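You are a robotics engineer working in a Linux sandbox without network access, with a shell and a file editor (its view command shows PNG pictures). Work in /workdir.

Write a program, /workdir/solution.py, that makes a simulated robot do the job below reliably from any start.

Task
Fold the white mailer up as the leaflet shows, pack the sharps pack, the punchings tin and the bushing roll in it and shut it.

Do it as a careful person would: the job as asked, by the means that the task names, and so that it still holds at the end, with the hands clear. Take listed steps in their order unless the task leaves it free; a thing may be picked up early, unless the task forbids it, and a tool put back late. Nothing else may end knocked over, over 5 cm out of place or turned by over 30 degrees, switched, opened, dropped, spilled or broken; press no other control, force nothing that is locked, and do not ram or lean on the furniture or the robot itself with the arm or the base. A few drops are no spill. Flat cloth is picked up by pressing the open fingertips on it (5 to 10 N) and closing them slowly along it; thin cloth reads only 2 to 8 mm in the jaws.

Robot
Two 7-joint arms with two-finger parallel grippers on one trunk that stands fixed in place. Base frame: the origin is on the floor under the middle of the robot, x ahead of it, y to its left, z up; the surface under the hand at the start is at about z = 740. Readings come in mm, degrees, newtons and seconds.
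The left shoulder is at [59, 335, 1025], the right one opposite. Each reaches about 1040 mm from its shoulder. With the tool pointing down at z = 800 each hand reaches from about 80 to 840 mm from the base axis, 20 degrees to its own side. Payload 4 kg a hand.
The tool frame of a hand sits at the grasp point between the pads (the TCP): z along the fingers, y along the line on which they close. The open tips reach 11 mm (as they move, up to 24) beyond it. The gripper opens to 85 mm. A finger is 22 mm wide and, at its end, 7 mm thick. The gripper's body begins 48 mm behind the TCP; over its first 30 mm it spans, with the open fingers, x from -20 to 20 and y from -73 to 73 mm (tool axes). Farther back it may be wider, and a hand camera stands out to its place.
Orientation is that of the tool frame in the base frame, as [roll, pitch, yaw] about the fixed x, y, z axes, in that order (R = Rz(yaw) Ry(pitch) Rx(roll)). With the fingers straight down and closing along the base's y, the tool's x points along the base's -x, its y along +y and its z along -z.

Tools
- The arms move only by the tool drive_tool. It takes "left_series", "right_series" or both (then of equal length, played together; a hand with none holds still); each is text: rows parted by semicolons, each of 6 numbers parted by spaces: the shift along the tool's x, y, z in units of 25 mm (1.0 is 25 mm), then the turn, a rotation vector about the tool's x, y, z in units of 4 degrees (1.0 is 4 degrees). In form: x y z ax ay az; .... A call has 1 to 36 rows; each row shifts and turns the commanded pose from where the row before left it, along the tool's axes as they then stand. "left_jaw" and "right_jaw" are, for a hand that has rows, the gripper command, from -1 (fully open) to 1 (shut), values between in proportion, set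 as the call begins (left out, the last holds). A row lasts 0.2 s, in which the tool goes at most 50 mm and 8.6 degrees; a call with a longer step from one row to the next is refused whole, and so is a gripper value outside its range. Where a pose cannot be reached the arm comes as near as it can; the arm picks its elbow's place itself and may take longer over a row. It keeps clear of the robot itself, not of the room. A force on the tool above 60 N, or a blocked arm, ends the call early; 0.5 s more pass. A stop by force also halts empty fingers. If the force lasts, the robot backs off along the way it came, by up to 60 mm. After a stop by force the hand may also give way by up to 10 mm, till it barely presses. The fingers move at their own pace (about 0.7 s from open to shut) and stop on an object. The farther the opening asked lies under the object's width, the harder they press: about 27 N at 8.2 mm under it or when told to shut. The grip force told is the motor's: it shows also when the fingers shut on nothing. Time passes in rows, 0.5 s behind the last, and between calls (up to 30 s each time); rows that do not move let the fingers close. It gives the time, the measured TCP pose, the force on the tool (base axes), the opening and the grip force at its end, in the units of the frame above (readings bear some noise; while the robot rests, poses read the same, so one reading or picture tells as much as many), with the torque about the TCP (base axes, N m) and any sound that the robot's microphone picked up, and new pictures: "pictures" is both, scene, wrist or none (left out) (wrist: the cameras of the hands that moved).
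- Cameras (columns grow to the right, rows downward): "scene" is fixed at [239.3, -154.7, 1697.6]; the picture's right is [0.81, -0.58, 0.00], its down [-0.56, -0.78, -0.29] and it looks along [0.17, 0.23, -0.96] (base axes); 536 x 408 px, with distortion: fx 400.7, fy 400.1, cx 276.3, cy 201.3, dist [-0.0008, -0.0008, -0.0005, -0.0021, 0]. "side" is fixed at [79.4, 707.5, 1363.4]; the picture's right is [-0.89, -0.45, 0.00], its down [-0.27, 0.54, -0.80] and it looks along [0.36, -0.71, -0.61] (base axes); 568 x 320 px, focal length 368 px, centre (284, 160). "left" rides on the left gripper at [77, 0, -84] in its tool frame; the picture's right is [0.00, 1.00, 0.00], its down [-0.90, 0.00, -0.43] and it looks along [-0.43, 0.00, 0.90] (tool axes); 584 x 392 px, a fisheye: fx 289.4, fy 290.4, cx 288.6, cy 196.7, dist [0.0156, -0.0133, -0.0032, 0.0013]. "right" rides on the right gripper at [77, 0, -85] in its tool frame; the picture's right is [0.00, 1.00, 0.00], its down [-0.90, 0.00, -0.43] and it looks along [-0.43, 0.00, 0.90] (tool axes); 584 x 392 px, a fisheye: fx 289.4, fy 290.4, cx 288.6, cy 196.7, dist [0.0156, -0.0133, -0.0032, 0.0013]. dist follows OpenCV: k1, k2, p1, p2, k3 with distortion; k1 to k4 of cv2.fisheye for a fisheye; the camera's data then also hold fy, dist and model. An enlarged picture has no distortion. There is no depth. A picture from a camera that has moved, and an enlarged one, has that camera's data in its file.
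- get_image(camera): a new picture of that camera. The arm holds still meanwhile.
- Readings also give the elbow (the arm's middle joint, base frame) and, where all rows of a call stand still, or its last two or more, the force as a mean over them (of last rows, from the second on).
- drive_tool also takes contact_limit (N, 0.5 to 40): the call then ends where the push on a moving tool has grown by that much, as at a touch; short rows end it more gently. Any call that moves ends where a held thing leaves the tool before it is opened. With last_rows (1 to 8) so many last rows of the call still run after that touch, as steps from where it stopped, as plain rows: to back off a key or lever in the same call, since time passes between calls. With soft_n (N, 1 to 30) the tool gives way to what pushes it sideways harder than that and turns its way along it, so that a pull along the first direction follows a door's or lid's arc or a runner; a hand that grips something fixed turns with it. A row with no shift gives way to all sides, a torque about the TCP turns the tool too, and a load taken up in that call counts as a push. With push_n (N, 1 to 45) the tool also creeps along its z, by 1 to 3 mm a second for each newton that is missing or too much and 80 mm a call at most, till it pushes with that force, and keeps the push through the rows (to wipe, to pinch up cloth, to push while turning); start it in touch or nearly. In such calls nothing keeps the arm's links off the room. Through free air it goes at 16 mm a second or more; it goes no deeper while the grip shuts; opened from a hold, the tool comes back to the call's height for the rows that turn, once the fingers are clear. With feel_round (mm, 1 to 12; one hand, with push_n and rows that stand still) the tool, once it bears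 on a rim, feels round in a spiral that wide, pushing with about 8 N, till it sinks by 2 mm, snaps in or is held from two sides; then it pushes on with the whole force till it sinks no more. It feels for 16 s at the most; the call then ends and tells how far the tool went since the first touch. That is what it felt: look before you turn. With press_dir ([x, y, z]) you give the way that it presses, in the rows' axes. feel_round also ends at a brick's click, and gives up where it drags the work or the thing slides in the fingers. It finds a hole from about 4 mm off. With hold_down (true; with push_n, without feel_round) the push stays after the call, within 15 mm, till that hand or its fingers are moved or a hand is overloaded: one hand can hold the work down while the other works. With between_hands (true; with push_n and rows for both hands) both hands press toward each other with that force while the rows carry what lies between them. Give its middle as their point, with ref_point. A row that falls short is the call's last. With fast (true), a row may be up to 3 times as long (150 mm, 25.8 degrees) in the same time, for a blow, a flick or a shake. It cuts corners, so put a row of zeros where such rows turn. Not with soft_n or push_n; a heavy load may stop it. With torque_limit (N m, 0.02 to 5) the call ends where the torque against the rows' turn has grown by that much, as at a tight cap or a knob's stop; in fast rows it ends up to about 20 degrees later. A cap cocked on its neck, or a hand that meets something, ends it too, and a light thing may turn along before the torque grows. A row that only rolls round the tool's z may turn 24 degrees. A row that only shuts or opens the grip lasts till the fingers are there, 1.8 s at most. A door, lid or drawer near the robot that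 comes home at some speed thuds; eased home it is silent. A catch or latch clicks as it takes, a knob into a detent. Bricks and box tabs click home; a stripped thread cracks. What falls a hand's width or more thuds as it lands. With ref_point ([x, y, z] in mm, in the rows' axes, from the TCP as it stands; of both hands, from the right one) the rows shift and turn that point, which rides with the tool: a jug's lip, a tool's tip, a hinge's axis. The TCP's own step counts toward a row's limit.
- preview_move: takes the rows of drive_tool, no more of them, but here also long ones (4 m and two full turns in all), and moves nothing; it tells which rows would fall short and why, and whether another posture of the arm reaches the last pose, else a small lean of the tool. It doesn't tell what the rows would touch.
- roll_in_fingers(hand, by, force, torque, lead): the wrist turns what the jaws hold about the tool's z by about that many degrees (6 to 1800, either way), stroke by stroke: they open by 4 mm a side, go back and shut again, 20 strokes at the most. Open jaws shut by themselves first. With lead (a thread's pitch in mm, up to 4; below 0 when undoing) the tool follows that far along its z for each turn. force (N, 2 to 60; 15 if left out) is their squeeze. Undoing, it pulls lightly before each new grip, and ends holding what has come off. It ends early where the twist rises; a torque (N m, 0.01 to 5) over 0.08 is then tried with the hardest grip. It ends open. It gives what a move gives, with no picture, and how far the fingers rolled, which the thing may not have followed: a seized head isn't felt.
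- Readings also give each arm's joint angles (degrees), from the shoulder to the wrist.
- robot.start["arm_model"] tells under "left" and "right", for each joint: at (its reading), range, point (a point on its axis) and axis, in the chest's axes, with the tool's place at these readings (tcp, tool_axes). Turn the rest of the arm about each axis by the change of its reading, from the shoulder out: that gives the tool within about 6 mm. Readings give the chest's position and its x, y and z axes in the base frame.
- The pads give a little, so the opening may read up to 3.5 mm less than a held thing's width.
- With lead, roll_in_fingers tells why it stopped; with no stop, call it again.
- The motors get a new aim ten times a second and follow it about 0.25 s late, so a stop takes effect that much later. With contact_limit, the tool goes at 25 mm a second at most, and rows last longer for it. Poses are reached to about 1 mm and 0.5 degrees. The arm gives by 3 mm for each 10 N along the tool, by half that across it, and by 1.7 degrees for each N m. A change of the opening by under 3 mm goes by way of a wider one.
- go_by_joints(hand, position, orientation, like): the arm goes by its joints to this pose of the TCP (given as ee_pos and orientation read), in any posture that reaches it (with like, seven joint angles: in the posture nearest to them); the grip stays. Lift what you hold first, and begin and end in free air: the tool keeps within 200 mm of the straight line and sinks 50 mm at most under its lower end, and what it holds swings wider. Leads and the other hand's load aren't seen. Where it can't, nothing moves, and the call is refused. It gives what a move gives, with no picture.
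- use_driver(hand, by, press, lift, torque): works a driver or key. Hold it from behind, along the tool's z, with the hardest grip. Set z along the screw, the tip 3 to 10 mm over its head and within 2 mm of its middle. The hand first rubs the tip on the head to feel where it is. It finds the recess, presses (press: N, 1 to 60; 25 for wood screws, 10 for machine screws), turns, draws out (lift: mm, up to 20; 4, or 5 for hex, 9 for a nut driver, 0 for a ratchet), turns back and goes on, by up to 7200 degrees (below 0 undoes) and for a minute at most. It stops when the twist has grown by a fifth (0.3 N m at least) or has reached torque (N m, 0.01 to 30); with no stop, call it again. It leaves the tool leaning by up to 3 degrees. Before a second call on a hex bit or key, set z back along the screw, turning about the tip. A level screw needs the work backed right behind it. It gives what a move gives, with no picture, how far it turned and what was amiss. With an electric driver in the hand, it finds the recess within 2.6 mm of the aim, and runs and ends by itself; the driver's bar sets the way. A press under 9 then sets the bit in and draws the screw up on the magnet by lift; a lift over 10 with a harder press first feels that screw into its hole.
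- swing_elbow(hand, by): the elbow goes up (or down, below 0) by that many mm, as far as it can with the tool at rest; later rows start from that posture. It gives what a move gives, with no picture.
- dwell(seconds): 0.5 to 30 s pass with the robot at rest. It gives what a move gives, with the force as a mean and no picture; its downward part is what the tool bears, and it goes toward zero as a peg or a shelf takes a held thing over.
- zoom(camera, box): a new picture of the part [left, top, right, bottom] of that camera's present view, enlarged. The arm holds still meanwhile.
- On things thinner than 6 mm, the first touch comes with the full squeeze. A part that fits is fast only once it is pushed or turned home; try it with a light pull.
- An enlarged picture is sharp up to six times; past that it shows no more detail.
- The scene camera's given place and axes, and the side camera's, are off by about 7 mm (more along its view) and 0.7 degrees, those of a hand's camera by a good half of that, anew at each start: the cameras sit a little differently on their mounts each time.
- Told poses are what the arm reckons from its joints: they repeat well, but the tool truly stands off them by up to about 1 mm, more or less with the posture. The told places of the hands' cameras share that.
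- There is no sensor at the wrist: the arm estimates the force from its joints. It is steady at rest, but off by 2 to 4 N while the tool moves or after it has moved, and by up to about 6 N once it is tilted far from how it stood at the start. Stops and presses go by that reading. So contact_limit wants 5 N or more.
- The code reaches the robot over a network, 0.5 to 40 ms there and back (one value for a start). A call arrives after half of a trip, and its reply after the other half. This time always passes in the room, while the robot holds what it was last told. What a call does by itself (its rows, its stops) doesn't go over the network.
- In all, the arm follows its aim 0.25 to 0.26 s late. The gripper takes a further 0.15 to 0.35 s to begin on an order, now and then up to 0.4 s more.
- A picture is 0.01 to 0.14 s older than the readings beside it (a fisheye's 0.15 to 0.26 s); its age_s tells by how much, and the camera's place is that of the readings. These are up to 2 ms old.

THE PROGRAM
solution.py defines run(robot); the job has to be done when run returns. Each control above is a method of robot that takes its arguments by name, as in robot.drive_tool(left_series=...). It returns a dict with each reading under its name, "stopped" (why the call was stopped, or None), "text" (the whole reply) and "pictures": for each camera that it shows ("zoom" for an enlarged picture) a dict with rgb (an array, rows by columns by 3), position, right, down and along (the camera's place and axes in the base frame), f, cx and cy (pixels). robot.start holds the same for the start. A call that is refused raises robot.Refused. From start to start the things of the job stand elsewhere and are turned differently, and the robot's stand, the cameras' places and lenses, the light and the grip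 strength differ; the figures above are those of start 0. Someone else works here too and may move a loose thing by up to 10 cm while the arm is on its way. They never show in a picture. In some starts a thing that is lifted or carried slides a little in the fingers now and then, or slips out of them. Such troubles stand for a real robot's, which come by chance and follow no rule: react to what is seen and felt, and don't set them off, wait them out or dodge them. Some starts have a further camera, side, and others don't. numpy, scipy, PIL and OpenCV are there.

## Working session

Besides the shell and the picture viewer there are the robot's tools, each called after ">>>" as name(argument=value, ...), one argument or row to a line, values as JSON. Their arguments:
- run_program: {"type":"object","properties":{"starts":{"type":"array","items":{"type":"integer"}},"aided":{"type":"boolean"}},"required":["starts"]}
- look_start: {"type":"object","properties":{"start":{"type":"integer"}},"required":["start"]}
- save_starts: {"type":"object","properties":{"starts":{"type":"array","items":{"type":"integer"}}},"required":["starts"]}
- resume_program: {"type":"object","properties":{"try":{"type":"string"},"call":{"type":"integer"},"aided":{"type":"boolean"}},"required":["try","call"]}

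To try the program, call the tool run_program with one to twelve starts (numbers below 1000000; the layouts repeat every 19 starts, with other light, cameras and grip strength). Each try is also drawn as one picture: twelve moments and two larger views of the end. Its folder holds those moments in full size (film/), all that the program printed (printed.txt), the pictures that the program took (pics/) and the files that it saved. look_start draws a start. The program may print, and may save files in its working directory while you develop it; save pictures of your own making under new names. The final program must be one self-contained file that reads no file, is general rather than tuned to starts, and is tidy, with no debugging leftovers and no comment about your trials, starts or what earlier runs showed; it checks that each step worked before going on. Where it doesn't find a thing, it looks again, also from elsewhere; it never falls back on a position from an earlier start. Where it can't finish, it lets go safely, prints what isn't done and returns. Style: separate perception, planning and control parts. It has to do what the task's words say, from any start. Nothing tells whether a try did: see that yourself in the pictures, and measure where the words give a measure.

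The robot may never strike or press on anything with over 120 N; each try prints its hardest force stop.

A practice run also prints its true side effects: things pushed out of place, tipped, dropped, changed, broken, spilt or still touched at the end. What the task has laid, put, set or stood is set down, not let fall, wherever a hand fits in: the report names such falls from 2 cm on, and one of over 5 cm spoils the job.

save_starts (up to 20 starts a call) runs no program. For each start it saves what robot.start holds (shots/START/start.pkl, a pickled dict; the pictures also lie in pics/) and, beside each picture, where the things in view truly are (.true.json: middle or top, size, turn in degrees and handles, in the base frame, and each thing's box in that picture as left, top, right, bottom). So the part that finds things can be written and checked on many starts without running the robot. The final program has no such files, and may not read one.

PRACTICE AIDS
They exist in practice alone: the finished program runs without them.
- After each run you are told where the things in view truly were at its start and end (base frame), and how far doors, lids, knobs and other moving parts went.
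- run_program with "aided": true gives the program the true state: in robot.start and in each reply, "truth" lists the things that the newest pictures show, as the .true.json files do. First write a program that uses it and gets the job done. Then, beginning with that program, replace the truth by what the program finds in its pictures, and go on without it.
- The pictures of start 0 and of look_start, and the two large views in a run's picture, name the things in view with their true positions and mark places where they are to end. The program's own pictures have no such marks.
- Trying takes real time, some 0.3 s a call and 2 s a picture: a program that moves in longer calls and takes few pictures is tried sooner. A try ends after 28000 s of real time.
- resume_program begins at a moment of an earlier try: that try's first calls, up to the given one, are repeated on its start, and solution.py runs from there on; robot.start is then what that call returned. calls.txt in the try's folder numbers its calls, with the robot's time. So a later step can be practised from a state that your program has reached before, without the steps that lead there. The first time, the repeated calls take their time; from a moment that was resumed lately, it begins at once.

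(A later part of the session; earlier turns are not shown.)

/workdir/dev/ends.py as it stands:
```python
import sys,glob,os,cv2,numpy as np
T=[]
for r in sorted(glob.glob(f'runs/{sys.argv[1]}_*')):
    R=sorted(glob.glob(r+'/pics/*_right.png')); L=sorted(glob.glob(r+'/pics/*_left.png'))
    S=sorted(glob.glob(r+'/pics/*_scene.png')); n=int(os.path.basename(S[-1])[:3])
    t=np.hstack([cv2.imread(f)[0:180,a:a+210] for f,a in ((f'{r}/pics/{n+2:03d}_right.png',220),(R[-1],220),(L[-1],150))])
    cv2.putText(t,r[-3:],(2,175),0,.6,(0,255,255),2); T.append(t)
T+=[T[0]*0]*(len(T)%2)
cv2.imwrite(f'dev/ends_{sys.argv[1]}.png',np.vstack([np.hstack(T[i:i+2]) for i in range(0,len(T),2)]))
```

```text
truly, parts that move: white mailer left back ear turns from 90 (shut) to 0 (open) degrees: 0 at the start, -31 to 157.6 on the way, 89.5 at the end; white mailer left lid wing turns from 90 (shut) to 0 (open) degrees: 0 at the start, 0 to 160.2 on the way, 93 at the end; white mailer back wall turns from 90 (shut) to 0 (open) degrees: -0 at the start, -0 to 154.9 on the way, 90.4 at the end; white mailer lid turns from 90 (shut) to 0 (open) degrees: -0 at the start, -61.7 to 90.7 on the way, 90.7 at the end; white mailer left outer wall turns from 90 (shut) to 0 (open) degrees: -0 at the start, -0 to 90.5 on the way, 89.5 at the end; white mailer left wall top turns from 90 (shut) to 0 (open) degrees: 0 at the start, -1.5 to 99.7 on the way, 92 at the end; white mailer tuck flap turns from 90 (shut) to 0 (open) degrees: -0 at the start, -0 to 101.7 on the way, 88.6 at the end; white mailer left inner wall turns from 90 (shut) to 0 (open) degrees: 0 at the start, 0 to 109 on the way, 87.3 at the end
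The mailer is folded, packed and shut.

start 967: the program ran to its end; ended at 847 s after 577 calls; force stops 0; side effects: none; picture: runs/070_start967/film.png
truly, at the start (base frame, mm): white mailer middle [482.0, 139.0, 741.0], turned -60.0 degrees; sharps pack middle [680.0, -163.0, 748.0], turned 104.0 degrees; white mailer inside top [486.0, 141.0, 743.0], turned -60.0 degrees; punchings tin middle [467.0, -131.0, 749.0], turned 73.0 degrees; bushing roll middle [350.0, -57.0, 748.0], turned 17.0 degrees; white mailer back wall middle [559.0, 183.0, 741.0], turned to -0.0 degrees (shut 90.0, open 0.0); white mailer left back ear middle [500.0, 283.0, 741.0], turned to 0.0 degrees (shut 90.0, open 0.0); white mailer left outer wall middle [421.0, 246.0, 741.0], turned to -0.0 degrees (shut 90.0, open 0.0); white mailer left wall top middle [405.0, 274.0, 741.0], turned to 0.0 degrees (shut 90.0, open 0.0); white mailer lid middle [634.0, 226.0, 741.0], turned to -0.0 degrees (shut 90.0, open 0.0); white mailer left lid wing middle [583.0, 317.0, 741.0], turned to 0.0 degrees (shut 90.0, open 0.0); white mailer left inner wall middle [389.0, 301.0, 741.0], turned to 0.0 degrees (shut 90.0, open 0.0); white mailer front wall middle [406.0, 96.0, 741.0], turned to 0.0 degrees (shut 90.0, open 0.0); white mailer left front ear middle [349.0, 197.0, 741.0], turned to -0.0 degrees (shut 90.0, open 0.0); white mailer right back ear middle [615.0, 82.0, 741.0], turned to 0.0 degrees (shut 90.0, open 0.0); white mailer right outer wall middle [543.0, 33.0, 741.0], turned to -0.0 degrees (shut 90.0, open 0.0)
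truly, at the end (base frame, mm): white mailer middle [423.0, 152.0, 741.0], turned -88.0 degrees; sharps pack middle [455.0, 151.0, 751.0], turned 92.0 degrees; white mailer inside top [427.0, 152.0, 743.0], turned -88.0 degrees; punchings tin middle [406.0, 199.0, 752.0], turned 82.0 degrees; bushing roll middle [405.0, 129.0, 751.0], turned 0.0 degrees; white mailer right wall top middle [425.0, 62.0, 799.0], turned to 93.4 degrees (shut 90.0, open 0.0); white mailer left wall top middle [420.0, 242.0, 799.0], turned to 92.5 degrees (shut 90.0, open 0.0); white mailer right front ear middle [391.0, 61.0, 771.0], turned to 89.5 degrees (shut 90.0, open 0.0); white mailer right outer wall middle [425.0, 59.0, 771.0], turned to 89.5 degrees (shut 90.0, open 0.0); white mailer left outer wall middle [420.0, 246.0, 771.0], turned to 89.5 degrees (shut 90.0, open 0.0); white mailer left front ear middle [385.0, 241.0, 771.0], turned to 89.5 degrees (shut 90.0, open 0.0); white mailer right inner wall middle [425.0, 66.0, 771.0], turned to 85.8 degrees (shut 90.0, open 0.0); white mailer right lid wing middle [427.0, 71.0, 777.0], turned to 93.0 degrees (shut 90.0, open 0.0); white mailer left inner wall middle [420.0, 239.0, 771.0], turned to 86.8 degrees (shut 90.0, open 0.0); white mailer left lid wing middle [423.0, 232.0, 777.0], turned to 95.3 degrees (shut 90.0, open 0.0); white mailer right back ear middle [459.0, 63.0, 770.0], turned to 89.5 degrees (shut 90.0, open 0.0)
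truly, parts that move: white mailer back wall turns from 90 (shut) to 0 (open) degrees: -0 at the start, -0 to 158.9 on the way, 88.3 at the end; white mailer left back ear turns from 90 (shut) to 0 (open) degrees: 0 at the start, -39.4 to 156 on the way, 89.5 at the end; white mailer left outer wall turns from 90 (shut) to 0 (open) degrees: -0 at the start, -0 to 90.4 on the way, 89.5 at the end; white mailer left wall top turns from 90 (shut) to 0 (open) degrees: 0 at the start, -1.3 to 99.8 on the way, 92.5 at the end; white mailer lid turns from 90 (shut) to 0 (open) degrees: -0 at the start, -66.2 to 92.8 on the way, 92.7 at the end; white mailer left lid wing turns from 90 (shut) to 0 (open) degrees: 0 at the start, 0 to 164.2 on the way, 95.3 at the end; white mailer left inner wall turns from 90 (shut) to 0 (open) degrees: 0 at the start, 0 to 108.8 on the way, 86.8 at the end; white mailer front wall turns from 90 (shut) to 0 (open) degrees: 0 at the start, 0 to 149.9 on the way, 86.9 at the end
The mailer is folded, packed and shut.
```

```bash
cd /workdir; python dev/ends.py 070; cmp solution.py runs/070_start963/solution.py && echo same; grep -nE "open\(|pickle|imwrite|truth|\.save\(|np\.load" solution.py; grep -n "print(" solution.py; grep -niE "start [0-9]|trial|earlier run|debug|todo" solution.py; head -30 solution.py
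```

```text
same
1412:                print(f"Could not {what}: {trouble}")
1428:                    print(f"While the {hand} hand withdrew: {trouble}")
1892:            print("Not done:", "; ".join(what for what, _ in steps[index:]))
1894:    print("The mailer is folded, packed and shut.")
"""Folds the white mailer as its leaflet shows, packs the three things in it and shuts it.

Parts: geometry (the mailer's cut), perception (pictures to poses), planning (poses to paths),
control (paths to robot calls) and the job, which takes the leaflet's steps and checks each.
Units are mm, degrees and newtons. The mailer's frame has its origin on the table under the
middle of the floor panel, X to the right, Y toward the lid and Z up.
"""
import re
from collections import namedtuple
from functools import partial
from itertools import groupby

import cv2
import numpy as np
from scipy import ndimage
from scipy.spatial.transform import Rotation

# ---------------------------------------------------------------------------------------------
# Geometry
# ---------------------------------------------------------------------------------------------

TABLE_Z = 740.0
SIDES = {"left": -1, "right": 1}
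EX, EY, EZ = np.eye(3)
WRIST = 310.0                      # behind the TCP

HALF_CARD = 1.4                    # half the card's thickness; creases lie in its middle plane
FLOOR_X, FLOOR_Y = 93.2, 59.0      # half sizes of the floor
WALL, WALL_TOP, INNER_WALL = 58.0, 6.9, 54.3
EAR, WING, LID, TUCK = 54.0, 47.8, 114.7, 51.1
```

View /workdir/dev/ends_070.png

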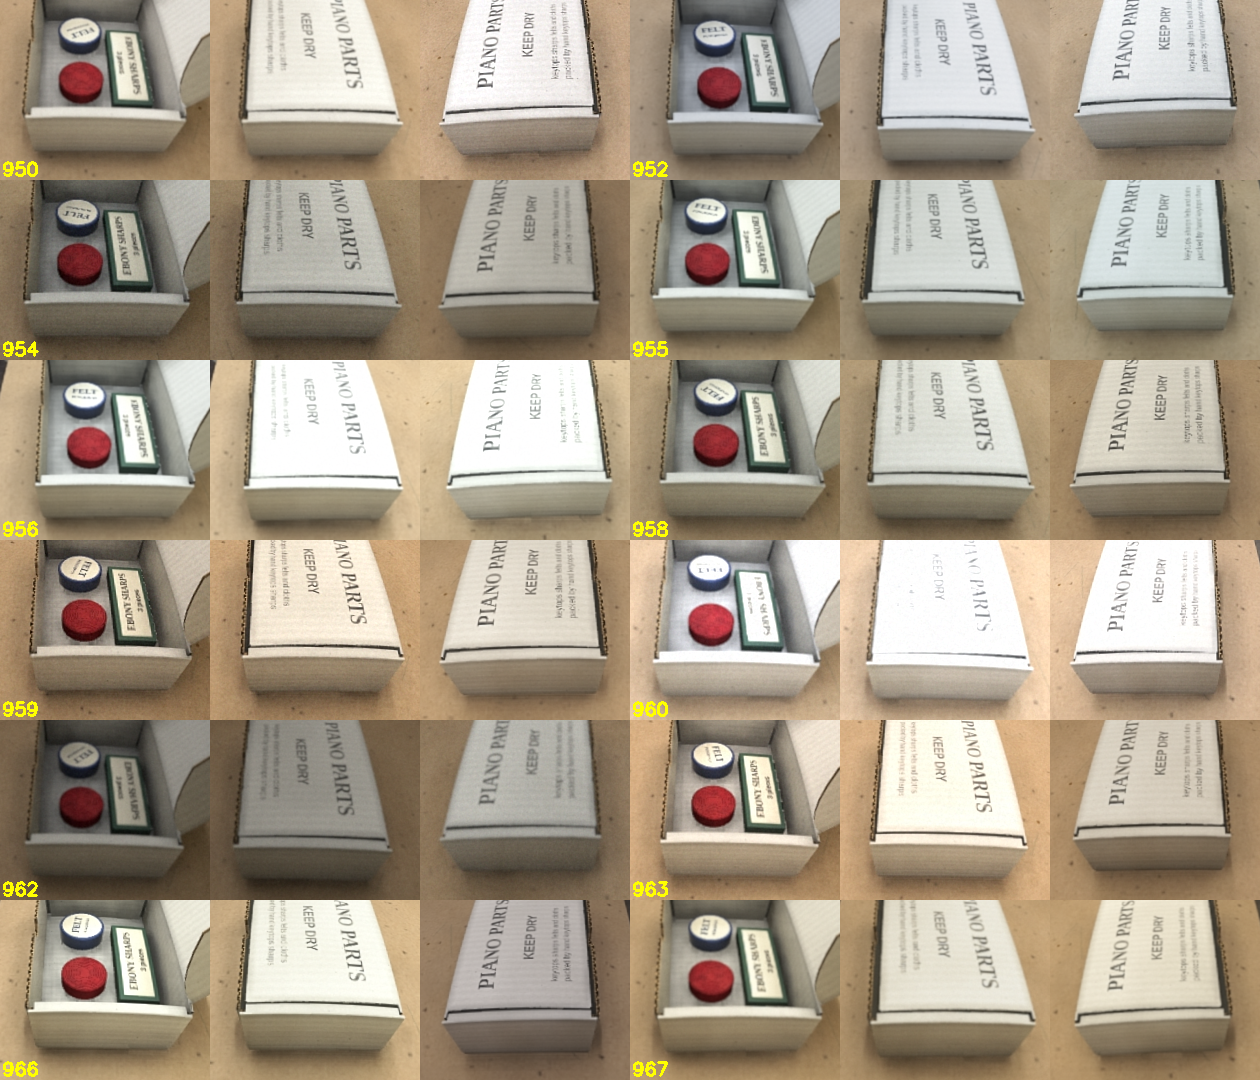

